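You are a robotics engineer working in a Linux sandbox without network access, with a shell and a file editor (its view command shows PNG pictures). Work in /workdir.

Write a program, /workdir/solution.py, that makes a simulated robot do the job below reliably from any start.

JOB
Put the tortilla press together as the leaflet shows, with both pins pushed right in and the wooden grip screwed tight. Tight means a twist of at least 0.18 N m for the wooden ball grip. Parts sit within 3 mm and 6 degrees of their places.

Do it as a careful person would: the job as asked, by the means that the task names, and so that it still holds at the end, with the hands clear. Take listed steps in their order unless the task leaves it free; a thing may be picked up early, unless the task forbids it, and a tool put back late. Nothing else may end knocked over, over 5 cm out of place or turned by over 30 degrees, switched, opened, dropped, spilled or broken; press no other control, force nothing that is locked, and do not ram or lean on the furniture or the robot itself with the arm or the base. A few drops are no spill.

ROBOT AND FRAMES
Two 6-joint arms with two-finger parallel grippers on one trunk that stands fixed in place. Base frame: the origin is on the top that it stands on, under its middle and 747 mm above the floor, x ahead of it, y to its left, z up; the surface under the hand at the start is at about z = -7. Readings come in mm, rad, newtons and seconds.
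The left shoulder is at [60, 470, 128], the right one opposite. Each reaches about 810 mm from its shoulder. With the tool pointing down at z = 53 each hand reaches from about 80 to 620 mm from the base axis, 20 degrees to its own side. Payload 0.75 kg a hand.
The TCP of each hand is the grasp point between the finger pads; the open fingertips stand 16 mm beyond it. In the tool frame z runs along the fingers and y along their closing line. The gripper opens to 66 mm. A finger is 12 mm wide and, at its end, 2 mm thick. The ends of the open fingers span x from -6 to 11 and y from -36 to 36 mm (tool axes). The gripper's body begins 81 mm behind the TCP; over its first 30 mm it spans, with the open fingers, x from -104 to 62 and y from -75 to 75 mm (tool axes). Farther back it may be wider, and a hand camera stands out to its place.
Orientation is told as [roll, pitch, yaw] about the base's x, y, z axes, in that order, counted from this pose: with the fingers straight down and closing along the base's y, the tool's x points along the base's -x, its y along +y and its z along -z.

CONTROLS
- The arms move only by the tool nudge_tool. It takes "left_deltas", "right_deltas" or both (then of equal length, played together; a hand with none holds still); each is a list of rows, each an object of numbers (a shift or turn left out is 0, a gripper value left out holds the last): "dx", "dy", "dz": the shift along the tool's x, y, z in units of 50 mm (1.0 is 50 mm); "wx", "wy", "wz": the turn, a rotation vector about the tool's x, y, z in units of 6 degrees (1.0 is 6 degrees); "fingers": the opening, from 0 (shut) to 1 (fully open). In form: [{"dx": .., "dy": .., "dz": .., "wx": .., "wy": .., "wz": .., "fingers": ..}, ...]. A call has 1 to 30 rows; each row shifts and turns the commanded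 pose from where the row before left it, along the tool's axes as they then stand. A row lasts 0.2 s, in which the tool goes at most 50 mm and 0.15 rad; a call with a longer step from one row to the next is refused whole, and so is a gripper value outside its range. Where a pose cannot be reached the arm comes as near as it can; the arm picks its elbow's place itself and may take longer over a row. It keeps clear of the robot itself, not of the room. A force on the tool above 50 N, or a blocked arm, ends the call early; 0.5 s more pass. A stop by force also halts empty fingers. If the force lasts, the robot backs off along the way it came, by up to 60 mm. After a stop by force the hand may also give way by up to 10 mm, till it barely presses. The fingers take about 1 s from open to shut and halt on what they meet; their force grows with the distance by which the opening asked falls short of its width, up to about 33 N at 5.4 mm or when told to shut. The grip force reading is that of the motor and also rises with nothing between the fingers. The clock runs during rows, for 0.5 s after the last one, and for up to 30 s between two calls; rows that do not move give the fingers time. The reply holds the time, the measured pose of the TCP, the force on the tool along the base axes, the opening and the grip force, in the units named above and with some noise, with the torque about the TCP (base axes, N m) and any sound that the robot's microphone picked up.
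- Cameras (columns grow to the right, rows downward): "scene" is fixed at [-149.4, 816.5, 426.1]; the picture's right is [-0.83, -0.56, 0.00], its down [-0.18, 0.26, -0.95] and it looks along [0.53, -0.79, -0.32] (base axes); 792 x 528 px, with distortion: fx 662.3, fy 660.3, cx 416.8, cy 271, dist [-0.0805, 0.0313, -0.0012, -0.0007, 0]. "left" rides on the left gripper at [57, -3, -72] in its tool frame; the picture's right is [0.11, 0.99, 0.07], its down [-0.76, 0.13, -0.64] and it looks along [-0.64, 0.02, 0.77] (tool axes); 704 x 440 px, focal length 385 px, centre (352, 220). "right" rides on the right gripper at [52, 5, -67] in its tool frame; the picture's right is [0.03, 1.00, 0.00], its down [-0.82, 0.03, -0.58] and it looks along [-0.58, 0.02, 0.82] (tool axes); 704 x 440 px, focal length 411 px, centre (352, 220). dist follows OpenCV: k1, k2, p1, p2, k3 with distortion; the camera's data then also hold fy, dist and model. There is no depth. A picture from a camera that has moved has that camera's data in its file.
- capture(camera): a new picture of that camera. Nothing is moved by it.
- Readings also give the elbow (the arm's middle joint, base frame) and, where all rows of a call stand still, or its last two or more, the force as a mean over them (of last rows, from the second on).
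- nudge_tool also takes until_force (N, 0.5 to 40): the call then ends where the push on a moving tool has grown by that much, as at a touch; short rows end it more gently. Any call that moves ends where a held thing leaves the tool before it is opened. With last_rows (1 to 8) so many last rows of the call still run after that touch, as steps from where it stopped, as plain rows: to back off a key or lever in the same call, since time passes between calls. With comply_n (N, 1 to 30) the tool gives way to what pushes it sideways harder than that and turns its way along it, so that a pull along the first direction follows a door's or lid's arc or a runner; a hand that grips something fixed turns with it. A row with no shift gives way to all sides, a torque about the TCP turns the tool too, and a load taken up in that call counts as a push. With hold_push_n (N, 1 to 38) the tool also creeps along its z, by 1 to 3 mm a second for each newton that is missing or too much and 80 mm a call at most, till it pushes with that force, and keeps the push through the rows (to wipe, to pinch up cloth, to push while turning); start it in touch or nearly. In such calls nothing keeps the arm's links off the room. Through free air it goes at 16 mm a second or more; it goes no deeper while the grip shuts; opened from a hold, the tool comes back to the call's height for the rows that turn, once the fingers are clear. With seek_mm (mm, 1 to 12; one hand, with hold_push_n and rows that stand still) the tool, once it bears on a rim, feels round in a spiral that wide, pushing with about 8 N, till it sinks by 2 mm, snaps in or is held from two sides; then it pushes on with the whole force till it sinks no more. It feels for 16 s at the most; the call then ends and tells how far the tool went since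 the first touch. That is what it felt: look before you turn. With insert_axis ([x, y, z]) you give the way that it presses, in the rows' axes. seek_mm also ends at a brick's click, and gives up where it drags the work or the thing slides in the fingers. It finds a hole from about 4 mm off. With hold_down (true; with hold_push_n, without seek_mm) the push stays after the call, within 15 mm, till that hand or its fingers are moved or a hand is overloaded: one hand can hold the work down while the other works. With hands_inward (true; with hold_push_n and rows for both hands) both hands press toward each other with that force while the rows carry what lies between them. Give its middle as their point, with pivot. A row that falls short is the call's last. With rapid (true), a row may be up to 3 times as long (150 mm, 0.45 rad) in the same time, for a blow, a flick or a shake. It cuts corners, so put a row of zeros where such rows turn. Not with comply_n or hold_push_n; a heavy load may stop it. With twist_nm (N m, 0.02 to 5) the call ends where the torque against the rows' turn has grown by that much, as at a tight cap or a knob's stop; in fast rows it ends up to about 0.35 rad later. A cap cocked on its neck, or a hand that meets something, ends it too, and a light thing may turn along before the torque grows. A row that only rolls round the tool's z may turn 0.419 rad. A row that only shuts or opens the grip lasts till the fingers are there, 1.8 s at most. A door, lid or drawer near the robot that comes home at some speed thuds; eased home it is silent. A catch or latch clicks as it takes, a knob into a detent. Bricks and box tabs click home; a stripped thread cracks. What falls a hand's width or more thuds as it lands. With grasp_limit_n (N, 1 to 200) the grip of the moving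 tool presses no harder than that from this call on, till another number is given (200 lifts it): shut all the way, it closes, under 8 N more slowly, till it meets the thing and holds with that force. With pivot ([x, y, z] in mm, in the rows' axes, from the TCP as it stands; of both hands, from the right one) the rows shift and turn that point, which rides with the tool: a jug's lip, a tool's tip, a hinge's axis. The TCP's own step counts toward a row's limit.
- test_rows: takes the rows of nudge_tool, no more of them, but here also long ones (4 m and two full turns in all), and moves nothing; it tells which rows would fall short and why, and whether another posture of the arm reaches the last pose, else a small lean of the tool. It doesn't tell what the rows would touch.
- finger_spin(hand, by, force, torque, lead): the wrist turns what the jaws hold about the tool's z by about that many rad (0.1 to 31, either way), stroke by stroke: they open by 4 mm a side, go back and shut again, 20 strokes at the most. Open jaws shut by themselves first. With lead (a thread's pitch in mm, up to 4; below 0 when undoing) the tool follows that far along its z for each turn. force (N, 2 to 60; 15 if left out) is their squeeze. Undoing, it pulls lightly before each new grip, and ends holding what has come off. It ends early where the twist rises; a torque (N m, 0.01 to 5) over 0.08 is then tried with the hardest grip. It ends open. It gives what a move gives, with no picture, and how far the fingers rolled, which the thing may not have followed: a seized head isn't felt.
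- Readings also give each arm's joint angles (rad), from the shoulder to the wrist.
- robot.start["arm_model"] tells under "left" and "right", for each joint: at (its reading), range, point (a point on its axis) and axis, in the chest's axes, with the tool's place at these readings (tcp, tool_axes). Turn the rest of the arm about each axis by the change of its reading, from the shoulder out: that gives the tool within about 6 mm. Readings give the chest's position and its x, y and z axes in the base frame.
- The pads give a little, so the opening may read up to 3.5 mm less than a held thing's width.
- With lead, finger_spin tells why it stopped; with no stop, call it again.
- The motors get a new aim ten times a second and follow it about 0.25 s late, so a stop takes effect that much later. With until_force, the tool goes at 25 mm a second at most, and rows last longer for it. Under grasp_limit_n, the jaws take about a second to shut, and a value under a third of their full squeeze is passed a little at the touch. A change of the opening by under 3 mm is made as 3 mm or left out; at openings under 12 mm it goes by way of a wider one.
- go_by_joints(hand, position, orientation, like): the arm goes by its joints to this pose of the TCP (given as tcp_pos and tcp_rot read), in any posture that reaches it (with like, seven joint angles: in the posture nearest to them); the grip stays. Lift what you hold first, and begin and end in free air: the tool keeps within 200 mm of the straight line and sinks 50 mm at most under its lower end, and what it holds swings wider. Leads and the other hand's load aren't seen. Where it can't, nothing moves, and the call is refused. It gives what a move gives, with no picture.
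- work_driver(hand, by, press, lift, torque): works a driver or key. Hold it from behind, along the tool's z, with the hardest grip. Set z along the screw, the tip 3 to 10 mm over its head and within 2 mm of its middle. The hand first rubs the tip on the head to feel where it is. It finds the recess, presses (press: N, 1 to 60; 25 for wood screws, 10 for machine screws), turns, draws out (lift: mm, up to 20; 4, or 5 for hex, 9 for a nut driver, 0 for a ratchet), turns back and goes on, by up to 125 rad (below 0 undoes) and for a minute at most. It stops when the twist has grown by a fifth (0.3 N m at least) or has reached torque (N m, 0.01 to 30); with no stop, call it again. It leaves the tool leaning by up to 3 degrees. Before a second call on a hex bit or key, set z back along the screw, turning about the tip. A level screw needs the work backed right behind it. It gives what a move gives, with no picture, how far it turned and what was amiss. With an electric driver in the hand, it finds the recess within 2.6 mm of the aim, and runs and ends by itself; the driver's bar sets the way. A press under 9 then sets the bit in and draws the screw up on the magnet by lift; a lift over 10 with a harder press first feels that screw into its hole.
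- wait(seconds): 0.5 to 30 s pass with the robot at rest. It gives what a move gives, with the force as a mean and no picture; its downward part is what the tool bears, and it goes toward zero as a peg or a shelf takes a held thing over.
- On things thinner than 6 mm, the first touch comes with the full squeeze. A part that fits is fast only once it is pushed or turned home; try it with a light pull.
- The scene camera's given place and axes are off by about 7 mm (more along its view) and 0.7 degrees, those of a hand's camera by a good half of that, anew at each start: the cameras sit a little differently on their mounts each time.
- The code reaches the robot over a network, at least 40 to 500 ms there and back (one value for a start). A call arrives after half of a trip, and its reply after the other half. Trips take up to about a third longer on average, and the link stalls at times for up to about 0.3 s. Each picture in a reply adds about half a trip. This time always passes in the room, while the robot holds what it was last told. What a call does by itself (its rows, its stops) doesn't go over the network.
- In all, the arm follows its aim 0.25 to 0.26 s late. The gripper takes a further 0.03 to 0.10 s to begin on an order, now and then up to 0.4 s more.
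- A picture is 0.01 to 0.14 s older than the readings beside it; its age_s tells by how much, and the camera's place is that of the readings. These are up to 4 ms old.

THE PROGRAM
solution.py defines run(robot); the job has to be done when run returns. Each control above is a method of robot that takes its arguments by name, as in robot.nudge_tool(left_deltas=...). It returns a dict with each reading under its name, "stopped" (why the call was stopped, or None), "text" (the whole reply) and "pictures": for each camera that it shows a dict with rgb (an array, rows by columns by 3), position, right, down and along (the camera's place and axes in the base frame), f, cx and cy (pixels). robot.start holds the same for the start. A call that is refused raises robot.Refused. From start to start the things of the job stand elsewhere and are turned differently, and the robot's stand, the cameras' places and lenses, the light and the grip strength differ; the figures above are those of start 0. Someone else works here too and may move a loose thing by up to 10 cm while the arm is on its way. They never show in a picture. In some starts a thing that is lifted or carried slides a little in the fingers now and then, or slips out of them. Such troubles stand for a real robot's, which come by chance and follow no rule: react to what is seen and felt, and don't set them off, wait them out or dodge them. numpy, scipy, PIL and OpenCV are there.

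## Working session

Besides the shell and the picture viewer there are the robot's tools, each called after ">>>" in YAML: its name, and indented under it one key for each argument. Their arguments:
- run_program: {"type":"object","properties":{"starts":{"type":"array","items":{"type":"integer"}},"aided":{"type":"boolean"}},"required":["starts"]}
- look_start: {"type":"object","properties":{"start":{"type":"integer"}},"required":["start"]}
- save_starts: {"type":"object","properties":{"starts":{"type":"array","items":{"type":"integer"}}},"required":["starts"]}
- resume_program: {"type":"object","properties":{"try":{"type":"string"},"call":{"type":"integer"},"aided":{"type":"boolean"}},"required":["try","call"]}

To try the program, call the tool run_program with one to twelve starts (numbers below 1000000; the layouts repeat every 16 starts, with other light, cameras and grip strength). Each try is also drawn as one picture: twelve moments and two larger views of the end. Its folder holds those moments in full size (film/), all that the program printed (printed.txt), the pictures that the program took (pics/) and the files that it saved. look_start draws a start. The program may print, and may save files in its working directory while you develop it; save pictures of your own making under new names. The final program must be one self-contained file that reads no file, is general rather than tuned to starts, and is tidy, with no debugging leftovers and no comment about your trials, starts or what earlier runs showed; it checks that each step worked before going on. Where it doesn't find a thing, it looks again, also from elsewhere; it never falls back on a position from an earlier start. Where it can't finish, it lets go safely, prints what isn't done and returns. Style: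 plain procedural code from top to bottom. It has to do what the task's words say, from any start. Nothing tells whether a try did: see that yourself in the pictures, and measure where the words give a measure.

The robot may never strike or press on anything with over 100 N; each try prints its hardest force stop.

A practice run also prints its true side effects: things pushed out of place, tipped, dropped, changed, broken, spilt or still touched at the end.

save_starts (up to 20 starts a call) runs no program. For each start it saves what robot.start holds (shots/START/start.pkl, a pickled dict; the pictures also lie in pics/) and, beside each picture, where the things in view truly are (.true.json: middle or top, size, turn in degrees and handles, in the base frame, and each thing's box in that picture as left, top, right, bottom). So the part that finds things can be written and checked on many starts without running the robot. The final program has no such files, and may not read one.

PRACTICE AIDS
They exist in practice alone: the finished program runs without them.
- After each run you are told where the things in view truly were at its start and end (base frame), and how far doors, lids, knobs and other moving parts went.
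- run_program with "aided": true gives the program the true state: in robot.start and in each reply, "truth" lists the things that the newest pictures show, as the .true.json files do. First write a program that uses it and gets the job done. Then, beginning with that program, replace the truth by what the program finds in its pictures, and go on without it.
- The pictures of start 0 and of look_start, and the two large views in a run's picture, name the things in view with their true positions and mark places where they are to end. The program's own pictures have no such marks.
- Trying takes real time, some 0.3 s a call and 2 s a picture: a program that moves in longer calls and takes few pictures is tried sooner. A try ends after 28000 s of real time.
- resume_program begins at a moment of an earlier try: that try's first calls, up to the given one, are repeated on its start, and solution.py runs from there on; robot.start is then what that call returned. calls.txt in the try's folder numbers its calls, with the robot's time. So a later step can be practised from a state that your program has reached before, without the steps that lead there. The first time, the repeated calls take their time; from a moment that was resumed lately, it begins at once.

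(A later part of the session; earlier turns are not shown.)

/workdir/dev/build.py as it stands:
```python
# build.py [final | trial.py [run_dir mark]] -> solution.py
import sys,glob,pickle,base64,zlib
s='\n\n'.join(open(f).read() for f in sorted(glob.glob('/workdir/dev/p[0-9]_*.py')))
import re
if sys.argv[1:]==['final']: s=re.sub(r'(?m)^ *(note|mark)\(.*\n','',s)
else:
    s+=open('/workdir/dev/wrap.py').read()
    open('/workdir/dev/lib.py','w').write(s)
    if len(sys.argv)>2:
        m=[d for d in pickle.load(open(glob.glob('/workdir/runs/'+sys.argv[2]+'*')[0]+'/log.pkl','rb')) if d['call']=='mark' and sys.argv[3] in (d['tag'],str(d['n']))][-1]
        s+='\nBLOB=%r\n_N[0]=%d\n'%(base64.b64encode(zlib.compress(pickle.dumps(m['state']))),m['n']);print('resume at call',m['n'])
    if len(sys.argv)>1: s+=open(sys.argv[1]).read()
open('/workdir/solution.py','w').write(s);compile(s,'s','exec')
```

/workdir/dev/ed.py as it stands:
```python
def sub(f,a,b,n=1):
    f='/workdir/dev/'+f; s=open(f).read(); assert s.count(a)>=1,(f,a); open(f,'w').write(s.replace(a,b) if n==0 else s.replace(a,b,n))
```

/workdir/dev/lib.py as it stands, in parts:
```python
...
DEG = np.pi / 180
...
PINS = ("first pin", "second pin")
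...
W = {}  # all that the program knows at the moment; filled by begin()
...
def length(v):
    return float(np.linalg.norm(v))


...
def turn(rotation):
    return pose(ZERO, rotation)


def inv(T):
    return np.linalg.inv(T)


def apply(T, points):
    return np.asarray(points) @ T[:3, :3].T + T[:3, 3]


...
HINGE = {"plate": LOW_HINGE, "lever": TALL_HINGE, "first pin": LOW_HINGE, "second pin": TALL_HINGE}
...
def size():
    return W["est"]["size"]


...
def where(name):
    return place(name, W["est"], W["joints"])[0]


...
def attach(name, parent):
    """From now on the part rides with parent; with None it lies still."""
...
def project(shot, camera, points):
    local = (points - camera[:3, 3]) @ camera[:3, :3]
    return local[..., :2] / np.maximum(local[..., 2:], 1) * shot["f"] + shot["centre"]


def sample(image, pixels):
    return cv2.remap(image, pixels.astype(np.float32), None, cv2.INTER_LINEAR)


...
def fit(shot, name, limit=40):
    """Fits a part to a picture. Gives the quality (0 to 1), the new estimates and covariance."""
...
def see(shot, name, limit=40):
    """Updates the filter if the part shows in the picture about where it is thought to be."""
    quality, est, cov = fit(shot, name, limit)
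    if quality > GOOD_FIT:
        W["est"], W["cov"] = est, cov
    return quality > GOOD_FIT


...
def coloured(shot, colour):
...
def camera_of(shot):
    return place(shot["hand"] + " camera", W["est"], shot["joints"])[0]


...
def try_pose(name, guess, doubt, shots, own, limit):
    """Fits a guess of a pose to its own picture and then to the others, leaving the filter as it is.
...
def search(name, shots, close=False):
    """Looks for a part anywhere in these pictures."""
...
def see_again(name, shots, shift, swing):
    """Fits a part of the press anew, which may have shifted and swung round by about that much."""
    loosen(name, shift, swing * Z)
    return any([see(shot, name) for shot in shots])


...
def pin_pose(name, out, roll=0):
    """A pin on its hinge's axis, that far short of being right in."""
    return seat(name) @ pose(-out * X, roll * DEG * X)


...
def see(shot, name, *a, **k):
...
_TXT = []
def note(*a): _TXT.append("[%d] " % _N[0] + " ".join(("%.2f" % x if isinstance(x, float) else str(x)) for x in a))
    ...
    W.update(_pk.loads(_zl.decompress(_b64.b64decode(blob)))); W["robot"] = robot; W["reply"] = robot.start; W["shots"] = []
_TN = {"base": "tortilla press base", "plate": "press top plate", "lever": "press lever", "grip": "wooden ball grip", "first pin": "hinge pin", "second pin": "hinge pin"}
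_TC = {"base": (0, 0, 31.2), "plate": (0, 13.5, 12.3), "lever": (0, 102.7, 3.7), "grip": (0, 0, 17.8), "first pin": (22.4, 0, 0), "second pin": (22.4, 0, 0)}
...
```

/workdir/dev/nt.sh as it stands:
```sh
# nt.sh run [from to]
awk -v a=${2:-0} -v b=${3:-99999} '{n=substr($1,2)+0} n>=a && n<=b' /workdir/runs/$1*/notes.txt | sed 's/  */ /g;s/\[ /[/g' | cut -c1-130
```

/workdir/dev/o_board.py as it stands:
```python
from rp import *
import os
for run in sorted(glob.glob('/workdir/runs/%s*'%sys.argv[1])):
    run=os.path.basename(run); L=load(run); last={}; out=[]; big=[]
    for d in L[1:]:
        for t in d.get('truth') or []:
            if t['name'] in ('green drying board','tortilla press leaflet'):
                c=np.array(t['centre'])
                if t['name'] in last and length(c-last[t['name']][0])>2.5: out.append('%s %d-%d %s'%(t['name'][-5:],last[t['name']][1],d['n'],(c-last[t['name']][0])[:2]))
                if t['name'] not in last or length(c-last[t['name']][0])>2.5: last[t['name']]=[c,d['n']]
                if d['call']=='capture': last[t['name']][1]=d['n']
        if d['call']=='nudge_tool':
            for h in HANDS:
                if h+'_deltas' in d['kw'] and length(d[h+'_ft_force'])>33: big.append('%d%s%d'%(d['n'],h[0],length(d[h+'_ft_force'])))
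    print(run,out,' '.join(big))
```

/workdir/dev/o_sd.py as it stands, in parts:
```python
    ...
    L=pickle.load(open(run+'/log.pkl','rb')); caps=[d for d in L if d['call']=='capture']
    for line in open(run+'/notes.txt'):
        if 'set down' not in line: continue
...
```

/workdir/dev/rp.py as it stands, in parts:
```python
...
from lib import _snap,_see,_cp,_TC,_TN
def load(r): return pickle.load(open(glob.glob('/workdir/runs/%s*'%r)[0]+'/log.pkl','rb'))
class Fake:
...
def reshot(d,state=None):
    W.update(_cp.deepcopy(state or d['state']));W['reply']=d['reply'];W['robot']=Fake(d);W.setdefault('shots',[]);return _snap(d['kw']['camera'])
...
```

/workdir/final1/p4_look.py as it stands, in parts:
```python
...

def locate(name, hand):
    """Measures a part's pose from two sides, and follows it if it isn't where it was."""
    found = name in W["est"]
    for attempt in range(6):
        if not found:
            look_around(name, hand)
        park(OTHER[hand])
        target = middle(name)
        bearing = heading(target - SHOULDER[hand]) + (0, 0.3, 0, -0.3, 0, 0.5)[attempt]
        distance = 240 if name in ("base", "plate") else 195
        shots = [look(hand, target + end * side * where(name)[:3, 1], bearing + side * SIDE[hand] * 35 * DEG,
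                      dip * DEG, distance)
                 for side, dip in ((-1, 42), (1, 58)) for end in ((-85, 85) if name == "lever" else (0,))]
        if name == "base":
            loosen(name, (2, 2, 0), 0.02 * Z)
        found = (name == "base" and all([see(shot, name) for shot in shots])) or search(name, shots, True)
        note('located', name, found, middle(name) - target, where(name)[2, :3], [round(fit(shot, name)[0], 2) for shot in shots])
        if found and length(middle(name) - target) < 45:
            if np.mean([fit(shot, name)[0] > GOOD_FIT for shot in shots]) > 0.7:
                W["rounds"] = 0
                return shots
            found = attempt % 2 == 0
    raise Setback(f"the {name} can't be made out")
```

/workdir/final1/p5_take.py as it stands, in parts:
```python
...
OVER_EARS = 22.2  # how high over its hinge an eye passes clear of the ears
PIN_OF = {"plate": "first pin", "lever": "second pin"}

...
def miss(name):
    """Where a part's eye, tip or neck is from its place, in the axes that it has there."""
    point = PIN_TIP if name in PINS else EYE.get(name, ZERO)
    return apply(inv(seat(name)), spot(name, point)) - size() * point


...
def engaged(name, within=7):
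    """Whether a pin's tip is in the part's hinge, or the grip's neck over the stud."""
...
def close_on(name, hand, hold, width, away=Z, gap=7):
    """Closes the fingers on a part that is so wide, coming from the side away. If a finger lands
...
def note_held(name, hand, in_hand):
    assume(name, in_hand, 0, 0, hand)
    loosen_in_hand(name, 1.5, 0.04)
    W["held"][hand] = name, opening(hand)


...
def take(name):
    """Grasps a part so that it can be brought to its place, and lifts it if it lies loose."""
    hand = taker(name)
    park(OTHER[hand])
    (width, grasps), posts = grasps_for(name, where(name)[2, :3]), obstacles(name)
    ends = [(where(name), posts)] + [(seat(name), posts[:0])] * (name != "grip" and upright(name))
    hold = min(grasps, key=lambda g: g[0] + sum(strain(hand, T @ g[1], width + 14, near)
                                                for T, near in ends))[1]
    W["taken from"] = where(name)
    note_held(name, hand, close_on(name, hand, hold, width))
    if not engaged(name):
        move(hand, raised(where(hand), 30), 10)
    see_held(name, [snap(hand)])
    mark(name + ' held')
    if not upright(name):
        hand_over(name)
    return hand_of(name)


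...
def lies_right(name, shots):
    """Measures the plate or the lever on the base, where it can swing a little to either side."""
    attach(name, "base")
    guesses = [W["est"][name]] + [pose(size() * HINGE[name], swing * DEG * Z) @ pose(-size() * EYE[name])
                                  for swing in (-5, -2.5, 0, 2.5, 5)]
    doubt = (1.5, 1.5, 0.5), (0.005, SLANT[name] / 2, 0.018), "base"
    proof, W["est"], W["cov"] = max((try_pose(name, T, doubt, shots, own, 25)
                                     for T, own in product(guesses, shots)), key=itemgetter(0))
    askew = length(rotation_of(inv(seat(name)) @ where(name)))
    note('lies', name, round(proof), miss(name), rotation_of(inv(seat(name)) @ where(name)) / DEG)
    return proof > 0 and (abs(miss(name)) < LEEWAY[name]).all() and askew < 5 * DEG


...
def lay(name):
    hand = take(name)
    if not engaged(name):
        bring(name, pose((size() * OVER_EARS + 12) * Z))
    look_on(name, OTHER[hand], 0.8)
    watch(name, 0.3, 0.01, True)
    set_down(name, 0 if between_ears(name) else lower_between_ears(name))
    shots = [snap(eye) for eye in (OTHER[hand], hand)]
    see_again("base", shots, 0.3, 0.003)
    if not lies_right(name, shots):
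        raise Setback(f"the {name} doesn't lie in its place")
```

View /tmp/m.png

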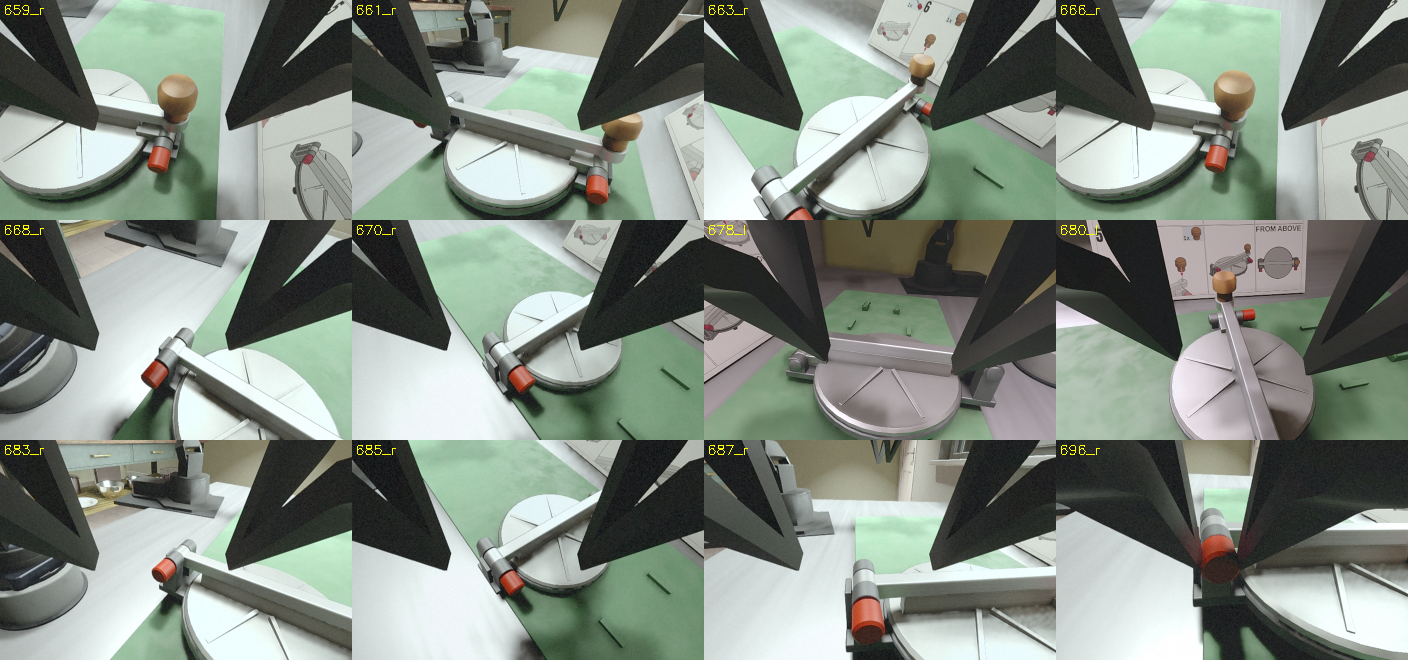

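```bash
cd /workdir/dev; python3 - <<'E'
from ed import sub
sub('p4_look.py','''def locate(name, hand):
''','''def in_hinge(name, shots):
    """Fits a pin on the axis of its hinge, if its red head shows there."""
    guesses = [pin_pose(name, out) for out in range(0, 37, 3)]
    heads = np.array([apply(T, np.outer(range(-12, 13, 3), X)) for T in guesses])
    red = np.min([sample(np.float32(coloured(shot, "red")), project(shot, camera_of(shot), heads)).mean(1)
                  for shot in shots], 0)
    if red.max() < 0.5 or not see_again("base", shots, (1, 1, 0), 0.01):
        return False
    doubt = (3, 0.4, 0.4), 0.02, "base"
    proof, est, cov = max((try_pose(name, inv(where("base")) @ T, doubt, shots, shots[-1], 15)
                           for T, share in zip(guesses, red) if share > 0.85 * red.max()), key=itemgetter(0))
    note('in hinge', name, red.round(1), round(proof))
    if proof > 0:
        W["est"], W["cov"], W["parent"][name] = est, cov, "base"
    return proof > 0


def locate(name, hand):
''')
sub('p4_look.py','''        found = (name == "base" and all([see(shot, name) for shot in shots])) or search(name, shots, True)
''','''        found = ((name == "base" and all([see(shot, name) for shot in shots]))
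                 or (name in PINS and in_hinge(name, shots)) or search(name, shots, True))
''')
E
grep -n 'try_pose' p*.py; grep -n '"parent"' p*.py
```

```text
p2_find.py:151:def try_pose(name, guess, doubt, shots, own, limit):
p2_find.py:189:        tried.append(try_pose(name, T, (30 - 25 * up, SLANT[name] + 0.2 * up), shots, own, 9))
p2_find.py:192:        tried += [try_pose(name, T, ((6, 9, 6), (0.02, 0.06, 0.02)), shots, own, 25)
p4_look.py:63:    proof, est, cov = max((try_pose(name, inv(where("base")) @ T, doubt, shots, shots[-1], 15)
p5_take.py:294:    proof, W["est"], W["cov"] = max((try_pose(name, T, doubt, shots, own, 25)
p1_core.py:301:    elif W["parent"].get(name):
p1_core.py:302:        T, basis = place(W["parent"][name], est, joints)
p1_core.py:334:    W["est"][name], W["parent"][name] = value, parent
p1_core.py:342:    W["est"][name], W["parent"][name] = (inv(where(parent)) @ T if parent else T), parent
p2_find.py:144:        if name == "lever" and not W["parent"][name]:
p3_move.py:16:        name = W["parent"].get(name)
p4_look.py:67:        W["est"], W["cov"], W["parent"][name] = est, cov, "base"
```

```bash
cd /workdir/dev; python3 - <<'E'
from ed import sub
sub('p4_look.py','''    doubt = (3, 0.4, 0.4), 0.02, "base"
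''','''    attach(name, "base")
    doubt = (3, 0.4, 0.4), 0.02, "base"
''')
sub('p4_look.py','''W["est"], W["cov"], W["parent"][name] = est, cov, "base"''','''W["est"], W["cov"] = est, cov''')
sub('p5_take.py','''    W["taken from"] = where(name)
    note_held(name, hand, close_on(name, hand, hold, width))
    if not engaged(name):
''','''    W["taken from"], loose = where(name), not engaged(name)
    note_held(name, hand, close_on(name, hand, hold, width))
    if loose and not engaged(name):
''')
sub('p7_pins.py','''    hand = take(name)
    roll = min''','''    loose = not engaged(name)
    hand = take(name)
    roll = min''')
sub('p7_pins.py','''    if not engaged(name):
        enter_hinge''','''    if loose and not engaged(name):
        enter_hinge''')
E
python3 build.py; cat > o_ih.py <<'E'
from rp import *
cv2.setNumThreads(1); lib.see=_see
for run in sorted(sum([glob.glob('/workdir/runs/%s*'%a) for a in sys.argv[1:]],[])):
    if not os.path.exists(run+'/log.pkl'): continue
    L=pickle.load(open(run+'/log.pkl','rb')); caps=[d for d in L if d['call']=='capture']; out=[];k=0
    for line in open(run+'/notes.txt'):
        if 'located' in line and ' pin ' in line:
            name='first pin' if 'first' in line else 'second pin'
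            n=int(line[1:line.index(']')]); ds=[d for d in caps if d['n']<=n][-2:]; shots=[reshot(d) for d in ds]
            T=[t for d in ds for t in d.get('truth') or []]; B=[t for t in T if t['name']==_TN['base']]; true=None
            for t in T:
                if B and t['name']=='hinge pin':
                    r=apply(turn(-B[-1]['yaw']*DEG*Z),np.subtract(t['centre'],B[-1]['centre']))+size()*(31.2*Z-HINGE[name])
                    if length(r[1:])<6 and 0<r[0]<56: true=r[0]-9.8*size()
            lib._TXT.clear(); ok=in_hinge(name,shots)
            if ok or true is not None or lib._TXT: out.append('%d %s true %s est %.1f L%s %s'%(n,'ok' if ok else 'NO',true and round(true,1),-miss(name)[0],lib._TXT and lib._TXT[-1].split()[-1],[round(fit(s,name)[0],2) for s in shots]))
            else: k+=1
    print(run.split('start')[1],k,' | '.join(out),flush=True)
E
python3 o_ih.py 048 045 > /tmp/a.txt 2>&1 & python3 o_ih.py 046 044 049 > /tmp/b.txt 2>&1; wait; cat /tmp/a.txt /tmp/b.txt | awk 'NF>2'; cat /tmp/a.txt /tmp/b.txt | awk '{s+=$2} END {print s, "loose"}'
```

```text
110 3 815 ok true 2.2 est 2.1 L17 [0.45, 0.36]
112 3 617 ok true 2.3 est 1.4 L14 [0.42, 0.26]
115 2 577 ok true 1.5 est 1.7 L17 [0.5, 0.29]
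124 5 584 ok true 1.6 est 2.0 L15 [0.4, 0.35]
122 3 208 ok true 1.5 est 1.8 L13 [0.36, 0.32] | 616 ok true 2.1 est 2.2 L14 [0.37, 0.31]
135 3 548 ok true 1.3 est 2.2 L14 [0.4, 0.31]
136 3 576 ok true 2.1 est 1.2 L14 [0.44, 0.29]
103 3 535 ok true 3.1 est 2.1 L15 [0.39, 0.35]
104 3 598 ok true 1.8 est 1.5 L16 [0.48, 0.3]
105 3 648 ok true 1.3 est 2.1 L16 [0.44, 0.32]
107 3 320 ok true 6.4 est 6.4 L17 [0.4, 0.39]
121 2 241 ok true 9.0 est 8.2 L15 [0.44, 0.3] | 631 ok true 2.9 est 2.2 L15 [0.38, 0.38]
131 2 541 NO true 33.3 est 205.3 L[] [0.05, 0.05] | 553 ok true 33.3 est 33.8 L17 [0.43, 0.3] | 567 ok true 33.3 est 33.6 L15 [0.42, 0.27] | 581 ok true 33.3 est 33.4 L16 [0.39, 0.32] | 598 NO true 33.3 est -202.8 L[] [0.08, 0.04] | 610 ok true 33.3 est 33.7 L17 [0.45, 0.29] | 624 ok true 33.3 est 33.6 L16 [0.39, 0.31] | 628 ok true 33.3 est 33.3 L15 [0.41, 0.28] | 640 ok true 33.3 est 33.4 L16 [0.38, 0.31] | 644 ok true 33.3 est 33.0 L13 [0.32, 0.35] | 658 ok true 33.3 est 33.5 L14 [0.38, 0.28] | 911 ok true 3.4 est 2.4 L10 [0.34, 0.23] | 966 NO true 0.9 est -111.2 L[] [0.02, 0.03] | 978 ok true 0.9 est 0.4 L9 [0.3, 0.27]
137 5 842 ok true 29.0 est 30.0 L14 [0.34, 0.32]
173 loose
```

```bash
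cd /workdir/dev; python3 build.py
```

```text
(no output)
```

>>> run_program:
  starts: [312,313,314,315,316,317,318,319,320,321,322,323]
  aided: true

```text
start 312: the program ran to its end; ended at 997 s after 578 calls; force stops 0; side effects: none; picture: runs/052_start312/film.png
truly, at the start (base frame, mm): tortilla press base middle [327.0, 37.0, 34.0], turned -104.0 degrees; press top plate middle [355.0, 254.0, 15.0], turned 113.0 degrees; hinge pin middle [262.0, -189.0, 12.0], turned 39.0 degrees; press lever middle [339.0, -143.0, 22.0], turned -96.0 degrees; hinge pin middle [386.0, -318.0, 12.0], turned -153.0 degrees; wooden ball grip middle [410.0, 366.0, 21.0], turned -96.0 degrees; tortilla press leaflet middle [602.0, 110.0, 126.0], turned -91.0 degrees
truly, at the end (base frame, mm): tortilla press base middle [286.0, 45.0, 34.0], turned -97.0 degrees; press top plate middle [299.0, 43.0, 35.0], turned -97.0 degrees; hinge pin middle [190.0, 46.0, 56.0], turned -96.0 degrees; press lever middle [291.0, 45.0, 59.0], turned -96.0 degrees; hinge pin middle [380.0, 23.0, 31.0], turned -97.0 degrees; wooden ball grip middle [387.0, 35.0, 79.0], turned 58.0 degrees; green drying board middle [333.0, 23.0, 6.0], turned -92.0 degrees; tortilla press leaflet middle [602.0, 110.0, 126.0], turned -91.0 degrees
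Setback: the second pin isn't right in.
The tortilla press is put together.

start 313: the program ran to its end; ended at 1064 s after 595 calls; force stops 0; side effects: none; picture: runs/052_start313/film.png
truly, at the start (base frame, mm): tortilla press base middle [274.0, -59.0, 40.0], turned -93.0 degrees; press top plate middle [243.0, 132.0, 21.0], turned -118.0 degrees; hinge pin middle [341.0, -282.0, 18.0], turned -8.0 degrees; press lever middle [319.0, -216.0, 28.0], turned 103.0 degrees; hinge pin middle [391.0, -363.0, 18.0], turned 20.0 degrees; wooden ball grip middle [147.0, 276.0, 27.0], turned 23.0 degrees; window sash middle [641.0, 589.0, 574.0], turned to 0.0 degrees (shut 0.0, open 80.0)
truly, at the end (base frame, mm): tortilla press base middle [209.0, 23.0, 40.0], turned -116.0 degrees; press top plate middle [221.0, 17.0, 41.0], turned -116.0 degrees; hinge pin middle [291.0, -29.0, 38.0], turned -116.0 degrees; press lever middle [213.0, 21.0, 66.0], turned -116.0 degrees; hinge pin middle [117.0, 57.0, 62.0], turned -116.0 degrees; wooden ball grip middle [301.0, -22.0, 86.0], turned -122.0 degrees; green drying board middle [276.0, -59.0, 12.0], turned -78.0 degrees
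truly, parts that move: window sash turns from 0 (shut) to 80 (open) degrees: 0 at the start, 0 to 0 on the way, 0 at the end
Setback: the first pin is no longer where it was.
The tortilla press is put together.

start 314: the program ran to its end; ended at 1562 s after 747 calls; force stops 0; side effects: none; picture: runs/052_start314/film.png
truly, at the start (base frame, mm): tortilla press base middle [338.0, 78.0, 42.0], turned -89.0 degrees; press top plate middle [343.0, 280.0, 23.0], turned -152.0 degrees; hinge pin middle [361.0, -270.0, 19.0], turned 88.0 degrees; press lever middle [358.0, -130.0, 27.0], turned -99.0 degrees; hinge pin middle [398.0, -257.0, 19.0], turned 84.0 degrees; wooden ball grip middle [443.0, 403.0, 28.0], turned -9.0 degrees; green drying board middle [345.0, 62.0, 12.0], turned -93.0 degrees; tortilla press leaflet middle [612.0, 60.0, 132.0], turned -92.0 degrees
truly, at the end (base frame, mm): tortilla press base middle [301.0, 49.0, 42.0], turned -88.0 degrees; press top plate middle [316.0, 51.0, 43.0], turned -88.0 degrees; hinge pin middle [200.0, 34.0, 66.0], turned -88.0 degrees; press lever middle [308.0, 50.0, 69.0], turned -87.0 degrees; wooden ball grip middle [411.0, 55.0, 90.0], turned 17.0 degrees; green drying board middle [346.0, 63.0, 12.0], turned -93.0 degrees
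Setback: the plate has slipped from the fingers.
Setback: the lever has slipped from the fingers.
Setback: the lever has slipped from the fingers.
Setback: the lever has slipped from the fingers.
Setback: the first pin isn't right in.
The tortilla press is put together.

start 315: the program ran to its end; ended at 1654 s after 884 calls; force stops 0; side effects: none; picture: runs/052_start315/film.png
truly, at the start (base frame, mm): tortilla press base middle [288.0, -23.0, 35.0], turned 66.0 degrees; press top plate middle [302.0, 226.0, 15.0], turned 69.0 degrees; hinge pin middle [224.0, -220.0, 11.0], turned -110.0 degrees; press lever middle [244.0, -141.0, 22.0], turned -106.0 degrees; hinge pin middle [306.0, -312.0, 12.0], turned 117.0 degrees; wooden ball grip middle [442.0, 427.0, 12.0], turned 9.0 degrees
truly, at the end (base frame, mm): tortilla press base middle [249.0, 78.0, 35.0], turned -108.0 degrees; press top plate middle [262.0, 73.0, 36.0], turned -107.0 degrees; hinge pin middle [147.0, 99.0, 59.0], turned -108.0 degrees; press lever middle [254.0, 76.0, 63.0], turned -108.0 degrees; hinge pin middle [344.0, 36.0, 32.0], turned -108.0 degrees; wooden ball grip middle [354.0, 44.0, 84.0], turned 17.0 degrees; green drying board middle [272.0, 21.0, 5.0], turned -96.0 degrees; tortilla press leaflet middle [546.0, -30.0, 125.0], turned -102.0 degrees
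Setback: the first pin has slipped from the fingers.
Setback: the second pin has slipped from the fingers.
Setback: the second pin isn't right in.
Setback: the grip is no longer where it was.
The tortilla press is put together.

start 316: the program ran to its end; ended at 1051 s after 597 calls; force stops 0; side effects: none; picture: runs/052_start316/film.png
truly, at the start (base frame, mm): tortilla press base middle [275.0, -2.0, 39.0], turned 5.0 degrees; press top plate middle [355.0, 244.0, 19.0], turned -6.0 degrees; hinge pin middle [288.0, -334.0, 16.0], turned -176.0 degrees; press lever middle [412.0, -130.0, 19.0], turned -8.0 degrees; hinge pin middle [342.0, -271.0, 15.0], turned 23.0 degrees; wooden ball grip middle [293.0, 379.0, 25.0], turned -1.0 degrees
truly, at the end (base frame, mm): tortilla press base middle [256.0, 56.0, 39.0], turned -86.0 degrees; press top plate middle [270.0, 56.0, 40.0], turned -86.0 degrees; hinge pin middle [156.0, 38.0, 62.0], turned -86.0 degrees; press lever middle [262.0, 56.0, 65.0], turned -86.0 degrees; hinge pin middle [357.0, 52.0, 36.0], turned -86.0 degrees; wooden ball grip middle [364.0, 63.0, 86.0], turned 121.0 degrees; green drying board middle [285.0, 34.0, 9.0], turned -96.0 degrees
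The tortilla press is put together.

start 317: the program ran to its end; ended at 902 s after 510 calls; force stops 0; side effects: none; picture: runs/052_start317/film.png
truly, at the start (base frame, mm): tortilla press base middle [325.0, 74.0, 34.0], turned -82.0 degrees; press top plate middle [335.0, 297.0, 15.0], turned -128.0 degrees; hinge pin middle [322.0, -254.0, 12.0], turned 20.0 degrees; press lever middle [344.0, -106.0, 22.0], turned 85.0 degrees; hinge pin middle [412.0, -283.0, 12.0], turned 66.0 degrees; wooden ball grip middle [393.0, 427.0, 21.0], turned 179.0 degrees; green drying board middle [338.0, 58.0, 6.0], turned -91.0 degrees; tortilla press leaflet middle [609.0, 56.0, 126.0], turned -90.0 degrees
truly, at the end (base frame, mm): tortilla press base middle [295.0, 40.0, 34.0], turned -100.0 degrees; press top plate middle [308.0, 37.0, 35.0], turned -100.0 degrees; hinge pin middle [388.0, 13.0, 32.0], turned -100.0 degrees; press lever middle [300.0, 39.0, 60.0], turned -100.0 degrees; hinge pin middle [198.0, 46.0, 56.0], turned -100.0 degrees; wooden ball grip middle [396.0, 23.0, 79.0], turned 176.0 degrees; green drying board middle [338.0, 59.0, 6.0], turned -91.0 degrees
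The tortilla press is put together.

start 318: the program ran to its end; ended at 1148 s after 628 calls; force stops 0; side effects: none; picture: runs/052_start318/film.png
truly, at the start (base frame, mm): tortilla press base middle [316.0, -7.0, 34.0], turned -104.0 degrees; press top plate middle [406.0, 203.0, 14.0], turned 43.0 degrees; hinge pin middle [298.0, -248.0, 10.0], turned 18.0 degrees; press lever middle [348.0, -127.0, 21.0], turned -97.0 degrees; hinge pin middle [372.0, -312.0, 10.0], turned 133.0 degrees; wooden ball grip middle [463.0, 496.0, 10.0], turned -112.0 degrees
truly, at the end (base frame, mm): tortilla press base middle [325.0, -22.0, 34.0], turned -111.0 degrees; press top plate middle [337.0, -26.0, 35.0], turned -111.0 degrees; hinge pin middle [225.0, 4.0, 58.0], turned -112.0 degrees; press lever middle [331.0, -24.0, 61.0], turned -111.0 degrees; hinge pin middle [416.0, -68.0, 31.0], turned -111.0 degrees; wooden ball grip middle [428.0, -60.0, 82.0], turned -176.0 degrees; green drying board middle [336.0, 39.0, 4.0], turned -95.0 degrees
The tortilla press is put together.

start 319: the program ran to its end; ended at 1036 s after 601 calls; force stops 0; side effects: none; picture: runs/052_start319/film.png
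truly, at the start (base frame, mm): tortilla press base middle [248.0, -79.0, 34.0], turned -61.0 degrees; press top plate middle [242.0, 160.0, 15.0], turned 116.0 degrees; hinge pin middle [335.0, -366.0, 12.0], turned -136.0 degrees; press lever middle [289.0, -224.0, 20.0], turned -90.0 degrees; hinge pin middle [420.0, -307.0, 12.0], turned -25.0 degrees; wooden ball grip middle [281.0, 283.0, 21.0], turned -65.0 degrees; window sash middle [653.0, 548.0, 569.0], turned to 0.0 degrees (shut 0.0, open 80.0); green drying board middle [272.0, -77.0, 6.0], turned -80.0 degrees; tortilla press leaflet middle [539.0, -40.0, 127.0], turned -79.0 degrees
truly, at the end (base frame, mm): tortilla press base middle [228.0, -15.0, 34.0], turned -87.0 degrees; press top plate middle [241.0, -16.0, 34.0], turned -87.0 degrees; hinge pin middle [135.0, -30.0, 55.0], turned -86.0 degrees; press lever middle [233.0, -16.0, 58.0], turned -87.0 degrees; hinge pin middle [322.0, -22.0, 31.0], turned -87.0 degrees; wooden ball grip middle [328.0, -11.0, 77.0], turned -127.0 degrees; green drying board middle [272.0, -77.0, 6.0], turned -80.0 degrees; tortilla press leaflet middle [539.0, -40.0, 127.0], turned -79.0 degrees
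truly, parts that move: window sash turns from 0 (shut) to 80 (open) degrees: 0 at the start, 0 to 0 on the way, 0 at the end
Setback: the grip is no longer where it was.
The tortilla press is put together.

start 320: the program ran to its end; ended at 937 s after 531 calls; force stops 0; side effects: none; picture: runs/052_start320/film.png
truly, at the start (base frame, mm): tortilla press base middle [298.0, -46.0, 34.0], turned -80.0 degrees; press top plate middle [251.0, 152.0, 15.0], turned 121.0 degrees; hinge pin middle [330.0, -316.0, 17.0], turned -80.0 degrees; press lever middle [335.0, -199.0, 22.0], turned 102.0 degrees; hinge pin middle [422.0, -388.0, 11.0], turned -157.0 degrees; wooden ball grip middle [351.0, 331.0, 20.0], turned -158.0 degrees
truly, at the end (base frame, mm): tortilla press base middle [267.0, 21.0, 34.0], turned -103.0 degrees; press top plate middle [280.0, 17.0, 34.0], turned -102.0 degrees; hinge pin middle [170.0, 32.0, 56.0], turned -102.0 degrees; press lever middle [272.0, 20.0, 59.0], turned -102.0 degrees; wooden ball grip middle [369.0, -1.0, 79.0], turned -58.0 degrees; green drying board middle [313.0, -43.0, 5.0], turned -80.0 degrees; tortilla press leaflet middle [567.0, 38.0, 125.0], turned -80.0 degrees
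Setback: the first pin isn't right in.
The tortilla press is put together.

start 321: the program ran to its end; ended at 1286 s after 696 calls; force stops 0; side effects: none; picture: runs/052_start321/film.png
truly, at the start (base frame, mm): tortilla press base middle [342.0, 61.0, 35.0], turned -89.0 degrees; press top plate middle [329.0, 295.0, 16.0], turned -134.0 degrees; hinge pin middle [370.0, -180.0, 12.0], turned -102.0 degrees; press lever middle [360.0, -86.0, 22.0], turned -88.0 degrees; hinge pin middle [476.0, -208.0, 12.0], turned -14.0 degrees; wooden ball grip middle [470.0, 315.0, 21.0], turned 127.0 degrees; green drying board middle [352.0, 77.0, 6.0], turned -88.0 degrees; tortilla press leaflet middle [622.0, 91.0, 126.0], turned -88.0 degrees
truly, at the end (base frame, mm): tortilla press base middle [304.0, 63.0, 35.0], turned -99.0 degrees; press top plate middle [318.0, 62.0, 35.0], turned -100.0 degrees; hinge pin middle [206.0, 68.0, 57.0], turned -99.0 degrees; press lever middle [310.0, 63.0, 60.0], turned -99.0 degrees; hinge pin middle [399.0, 37.0, 32.0], turned -100.0 degrees; wooden ball grip middle [407.0, 47.0, 80.0], turned -42.0 degrees; green drying board middle [353.0, 78.0, 6.0], turned -88.0 degrees; tortilla press leaflet middle [622.0, 91.0, 126.0], turned -88.0 degrees
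Setback: the first pin isn't right in.
The tortilla press is put together.

start 322: the program ran to its end; ended at 826 s after 460 calls; force stops 0; side effects: none; picture: runs/052_start322/film.png
truly, at the start (base frame, mm): tortilla press base middle [255.0, 41.0, 40.0], turned -100.0 degrees; press top plate middle [318.0, 270.0, 21.0], turned 157.0 degrees; hinge pin middle [173.0, -305.0, 17.0], turned 46.0 degrees; press lever middle [256.0, -132.0, 26.0], turned -62.0 degrees; hinge pin middle [313.0, -302.0, 17.0], turned -2.0 degrees; wooden ball grip middle [414.0, 377.0, 26.0], turned -169.0 degrees
truly, at the end (base frame, mm): tortilla press base middle [249.0, 64.0, 40.0], turned -111.0 degrees; press top plate middle [261.0, 59.0, 41.0], turned -110.0 degrees; hinge pin middle [153.0, 89.0, 63.0], turned -111.0 degrees; press lever middle [254.0, 62.0, 66.0], turned -111.0 degrees; hinge pin middle [337.0, 20.0, 37.0], turned -112.0 degrees; wooden ball grip middle [347.0, 26.0, 86.0], turned 147.0 degrees; green drying board middle [264.0, 45.0, 11.0], turned -101.0 degrees; tortilla press leaflet middle [525.0, -15.0, 131.0], turned -102.0 degrees
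The tortilla press is put together.

start 323: the program ran to its end; ended at 966 s after 587 calls; force stops 0; side effects: none; picture: runs/052_start323/film.png
truly, at the start (base frame, mm): tortilla press base middle [298.0, 19.0, 40.0], turned -122.0 degrees; press top plate middle [347.0, 230.0, 20.0], turned -166.0 degrees; hinge pin middle [232.0, -181.0, 16.0], turned 133.0 degrees; press lever middle [280.0, -108.0, 25.0], turned -123.0 degrees; hinge pin middle [335.0, -258.0, 16.0], turned -49.0 degrees; wooden ball grip middle [472.0, 235.0, 26.0], turned 23.0 degrees; green drying board middle [305.0, 46.0, 10.0], turned -103.0 degrees; tortilla press leaflet middle [579.0, -2.0, 130.0], turned -106.0 degrees
truly, at the end (base frame, mm): tortilla press base middle [275.0, 64.0, 40.0], turned -107.0 degrees; press top plate middle [289.0, 59.0, 41.0], turned -107.0 degrees; hinge pin middle [173.0, 84.0, 64.0], turned -107.0 degrees; press lever middle [281.0, 61.0, 68.0], turned -107.0 degrees; hinge pin middle [370.0, 21.0, 38.0], turned -107.0 degrees; wooden ball grip middle [381.0, 30.0, 89.0], turned 132.0 degrees; green drying board middle [306.0, 47.0, 10.0], turned -102.0 degrees
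Setback: the first pin is no longer where it was.
Setback: the first pin isn't right in.
The tortilla press is put together.
```

```bash
cd /workdir/dev; cat ../runs/052*/notes.txt ../runs/048*/notes.txt ../runs/046*/notes.txt | grep '\] !' | sed 's/^\[[0-9]*\] //; s/[0-9.]\+/N/g' | cut -c1-150 | sort | uniq -c | sort -rn; for d in ../runs/052*; do echo -n "${d: -3}: "; grep '\] twist' $d/notes.txt | tail -3 | cut -d' ' -f3- | tr '\n' ';'; echo -n " blocked $(grep -c blocked $d/notes.txt) slides $(grep -c '\] slide ' $d/notes.txt) "; grep checked $d/notes.txt | sed 's/.*checked \(.\)[a-z]* pin \[ *\([-0-9.]*\).*/\1\2/' | tr '\n' ' '; echo; done; python3 o_board.py 052
```

```text
     29 ! stopped in row N (left hand): the torque grew by the amount asked; the commanded pose is now the measured one
     10 ! stopped in row N (right hand): the held thing left the tool; the commanded pose is now the measured one
      9 ! stopped in row N (left hand): the held thing left the tool; the commanded pose is now the measured one
      4 ! stopped in row N (right hand): the torque grew by the amount asked; the commanded pose is now the measured one
      4 ! right hand out of reach, approached as far as the arm can: row N (row N: the arm would meet the robot's body; short by N mm and N rad)
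      2 ! stopped in row N (left hand): the force on the tool passed its limit at N N (the readings are from after the stop); the commanded pose is now the me
      2 ! right hand out of reach, approached as far as the arm can: row N (row N: the arm would meet the other arm; short by N mm and N rad)
      2 ! left hand out of reach, approached as far as the arm can: row N (row N: the arm would meet the other arm; short by N mm and N rad)
      1 ! stopped in row N (left hand): the arm was blocked; the commanded pose is now the measured one
      1 ! left hand out of reach, approached as far as the arm can: row N (row N: the arm would meet the robot's body; short by N mm and N rad)
312: 17 0.21 0.08;24 0.25 0.08;200 0.35 0.08; blocked 3 slides 2 f-1.3 s-0.6 f-0.8 s-2. s-1.8 s-0.5 f-0.8 s-0.4 
313: 17 0.15 0.09;24 0.25 0.09;200 0.40 0.09; blocked 1 slides 2 f-0.6 s-0.4 f-0.4 s-0.3 
314: 17 0.17 0.08;24 0.26 0.08;200 0.45 0.08; blocked 0 slides 3 f-1.2 s-0.4 f-2. f-1.9 f-0.8 f-0.8 s-0.8 
315: 17 0.23 0.09;24 0.28 0.09;200 0.45 0.09; blocked 3 slides 3 f-0.7 s-2.9 s-2.7 s-0.3 f-0.6 s-0.5 
316: 17 0.19 0.09;24 0.40 0.09; blocked 0 slides 3 f-1.1 s-0.6 f-0.6 s-0.6 
317: 17 0.16 0.07;24 0.23 0.07;200 0.29 0.07; blocked 0 slides 2 f-0.4 s-0.3 f-0.8 s-0.3 
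318: 17 0.19 0.08;24 0.26 0.08;200 0.57 0.08; blocked 0 slides 3 f-0.5 s-0.4 f-0.4 s-0.6 
319: 17 0.21 0.08;24 0.29 0.08; blocked 0 slides 3 f-0.3 s-0.3 f-1.3 s-0.5 
320: 17 0.20 0.08;24 0.29 0.08; blocked 0 slides 2 f-0.5 s-0.3 f-1.8 f-2.2 f-0.3 f-0.3 s-0.4 
321: 17 0.23 0.09;24 0.40 0.09; blocked 0 slides 3 f-0.8 s-0.3 f-1.6 f-1.7 f-0.4 f-0.3 s-0.2 
322: 17 0.26 0.09;24 0.32 0.09; blocked 0 slides 1 f-0.6 s-0.4 f-0.4 s-0.4 
323: 17 0.24 0.05;24 0.26 0.05;200 0.58 0.05; blocked 0 slides 2 f-1.7 f-1.8 f-0.3 s-0.3 f-1.4 s-0.5 
052_start312 [] 
052_start313 [] 220l35 412l43
052_start314 [] 
052_start315 ['board 95-104 [1. 3.]', 'board 104-105 [0. 5.]', 'board 105-107 [-3.  2.]', 'board 107-108 [-3.  0.]', 'board 108-109 [-9. -1.]', 'board 143-152 [ 4. -1.]', 'board 152-153 [6. 1.]', 'board 153-155 [4. 1.]', 'board 333-334 [2. 2.]', 'board 584-585 [2. 2.]', 'board 624-625 [1. 3.]'] 272l41 346l45 555l47 583r36 585r39 587r41 631l36 632l44
052_start316 [] 225l39 245r35 249r44 421l33 422l44
052_start317 [] 193l46
052_start318 [] 
052_start319 [] 
052_start320 [] 
052_start321 [] 
052_start322 [] 171l43 290l35 291l39
052_start323 [] 159l36
```

```bash
cd /workdir/dev; grep -H "out of reach\|was blocked" ../runs/052*/notes.txt ../runs/048*/notes.txt ../runs/046*/notes.txt | sed 's/..\/runs\///; s/\/notes.txt//; s/out of reach, approached as far as the arm can//' | cut -c1-170; sh nt.sh 052_start315 85 160 | cut -c1-140; sed -n '/^def steady_board/,/^def make_room/p' p6_slide.py
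```

```text
052_start315:[108] ! stopped in row 5 (left hand): the arm was blocked; the commanded pose is now the measured one
048_start136:[355] ! left hand : row 3 (row 3: the arm would meet the other arm; short by 31.0 mm and 0.07 rad)
048_start136:[356] ! left hand : row 2 (row 2: the arm would meet the other arm; short by 15.0 mm and 0.035 rad)
048_start136:[357] ! right hand : row 2 (row 2: the arm would meet the other arm; short by 6.0 mm and 0.0 rad)
048_start136:[358] ! right hand : row 1 (row 1: the arm would meet the other arm; short by 9.0 mm and 0.035 rad)
046_start172:[657] ! right hand : row 6 (row 6: the arm would meet the robot's body; short by 6.0 mm and 0.035 rad)
046_start172:[659] ! right hand : row 3 (row 3: the arm would meet the robot's body; short by 8.0 mm and 0.105 rad)
046_start172:[681] ! right hand : row 6 (row 6: the arm would meet the robot's body; short by 10.0 mm and 0.105 rad)
046_start172:[683] ! right hand : row 13 (row 13: the arm would meet the robot's body; short by 6.0 mm and 0.105 rad)
046_start172:[724] ! left hand : row 6 (row 6: the arm would meet the robot's body; short by 20.0 mm and 0.017 rad)
[92] pressing [0.8 0.7 1.2] [-3.4 -1.5 19.9]
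[103] closed on base 1.50 [-0.3 0. 0.6]
[108] ! stopped in row 5 (left hand): the arm was blocked; the commanded pose is now the measured one
[120] not seen 118 base 0.05
[120] not seen 120 base 0.09
[120] located base True [-47.6 -19.9 -0.6] [-0. -0. 1.] [0.33, 0.41]
[124] located base True [-0.2 -0.2 -0. ] [-0. -0. 1.] [0.33, 0.35]
[130] located base True [0.9 0.5 0.8] [-0. -0. 1.] [0.33, 0.32]
[130] lies plate 57 [0.6 -0.3 0.2] [-0.1 0. 2. ]
[130] slid [230.4 72.5 162.5]
[130] slide [230.4 72.5 162.5] ('right', 103, 6, array([280.8, 86.9]), -134)
[133] steady left [245. 367.5 21.5] -4.92
[141] pressing [1.2 -0.2 2. ] [-0.4 -1.6 18.3]
[150] closed on base 1.50 [1.2 0.6 1. ]
[155] ! stopped in row 5 (right hand): the held thing left the tool; the commanded pose is now the measured one
def steady_board(hand, path):
    """Presses on a bare spot of the board, well away from the path of the press."""
    x, y, _ = apply(W["board"], (-30, SIDE[hand] * (W["board size"][1] - 70), 0))
    shot = wide_look(hand, x, abs(y), -30, 70)
    plain = shot["tensor"][..., 3] < 4 * np.median(shot["tensor"][..., 3])
    green = np.uint8(from_above(shot, coloured(shot, "green") & plain, ground()) > 0.5)
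    bare = CELL * cv2.distanceTransform(cv2.medianBlur(green, 3), cv2.DIST_L2, 5)
    posts, plans = obstacles()[::2], []
    for i, j in 5 * np.argwhere(bare[::5, ::5] > 12):
        at = GRID[i, j] + ground() * Z
        T = pose(at, heading(at - SHOULDER[hand]) * Z) @ turn(np.pi * Y) @ pose(-FINGERTIP)
        apart = min(length(at - stop[:3, 3]) for stop in path)
        plans.append((2 * min(bare[i, j], 35) + min(gap_to(posts, at[None], 0), 65) + min(apart, 260)
                      - 30 * strain(hand, T, 4, posts) - 0.02 * length(at - SHOULDER[hand]), T))
    if not plans:
        raise Setback("there is no bare spot to hold the board at")
    goal = max(plans, key=itemgetter(0))[1]
    note('steady', hand, goal[:3, 3], max(plans, key=itemgetter(0))[0] - 395)
    press_on(hand, goal, (ZERO, 10), (ZERO, 16), (ZERO, 18))


def slide_base(name, hand, hold, width, path):
    """Slides the press along the path, by a grasp on the base or on the lever, while the other hand
    holds the board. The lever has to take up the play of its hinge first."""
    note('slide', base_state() / [1, 1, DEG], (hand, round(hold[1, 3]), len(path), path[-1][:2, 3], round(heading(path[-1][:3, 0]) / DEG)))
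    hinge = inv(where("base")) @ seat(name) if name == "lever" else np.eye(4)
    hold = inv(hinge) @ hold
    aside = apply(inv(where("base")) @ path[-1] @ hinge, hold[:3, 3])[0]
    grasped = hinge @ turn(-np.clip(aside / 60, -0.08, 0.08) * (name == "lever") * Z) @ hold
    park(hand)
    steady_board(OTHER[hand], path)
    close_on(name, hand, hold, width)
    for T in path + path[-1:]:
        guide(hand, T @ grasped, 2 * Z, 1.5, 8)
        if abs(opening(hand) - size() * width) > 5:
            break
    ease(hand)
    T = where(hand) @ inv(grasped)
    assume("base", pose((*T[:2, 3], ground()), heading(T[:3, 0]) * Z), (8, 8, 1), SLANT["base"] + 0.08 * Z)
    fingers(hand, size() * width + 20)
    let_go(hand)
    ease(OTHER[hand])
    let_go(OTHER[hand])
    locate("base", hand)
    inspect_press(OTHER[hand])
    note('slid', base_state() / [1, 1, DEG])


def make_room(name):
```

```bash
cd /workdir/dev; python3 build.py final; python3 lint.py; wc -l /workdir/solution.py; grep -n "note(\|mark(\|open(\|pickle\|truth" /workdir/solution.py | head
```

```text
unused run
1977 lines
1976 /workdir/solution.py
```

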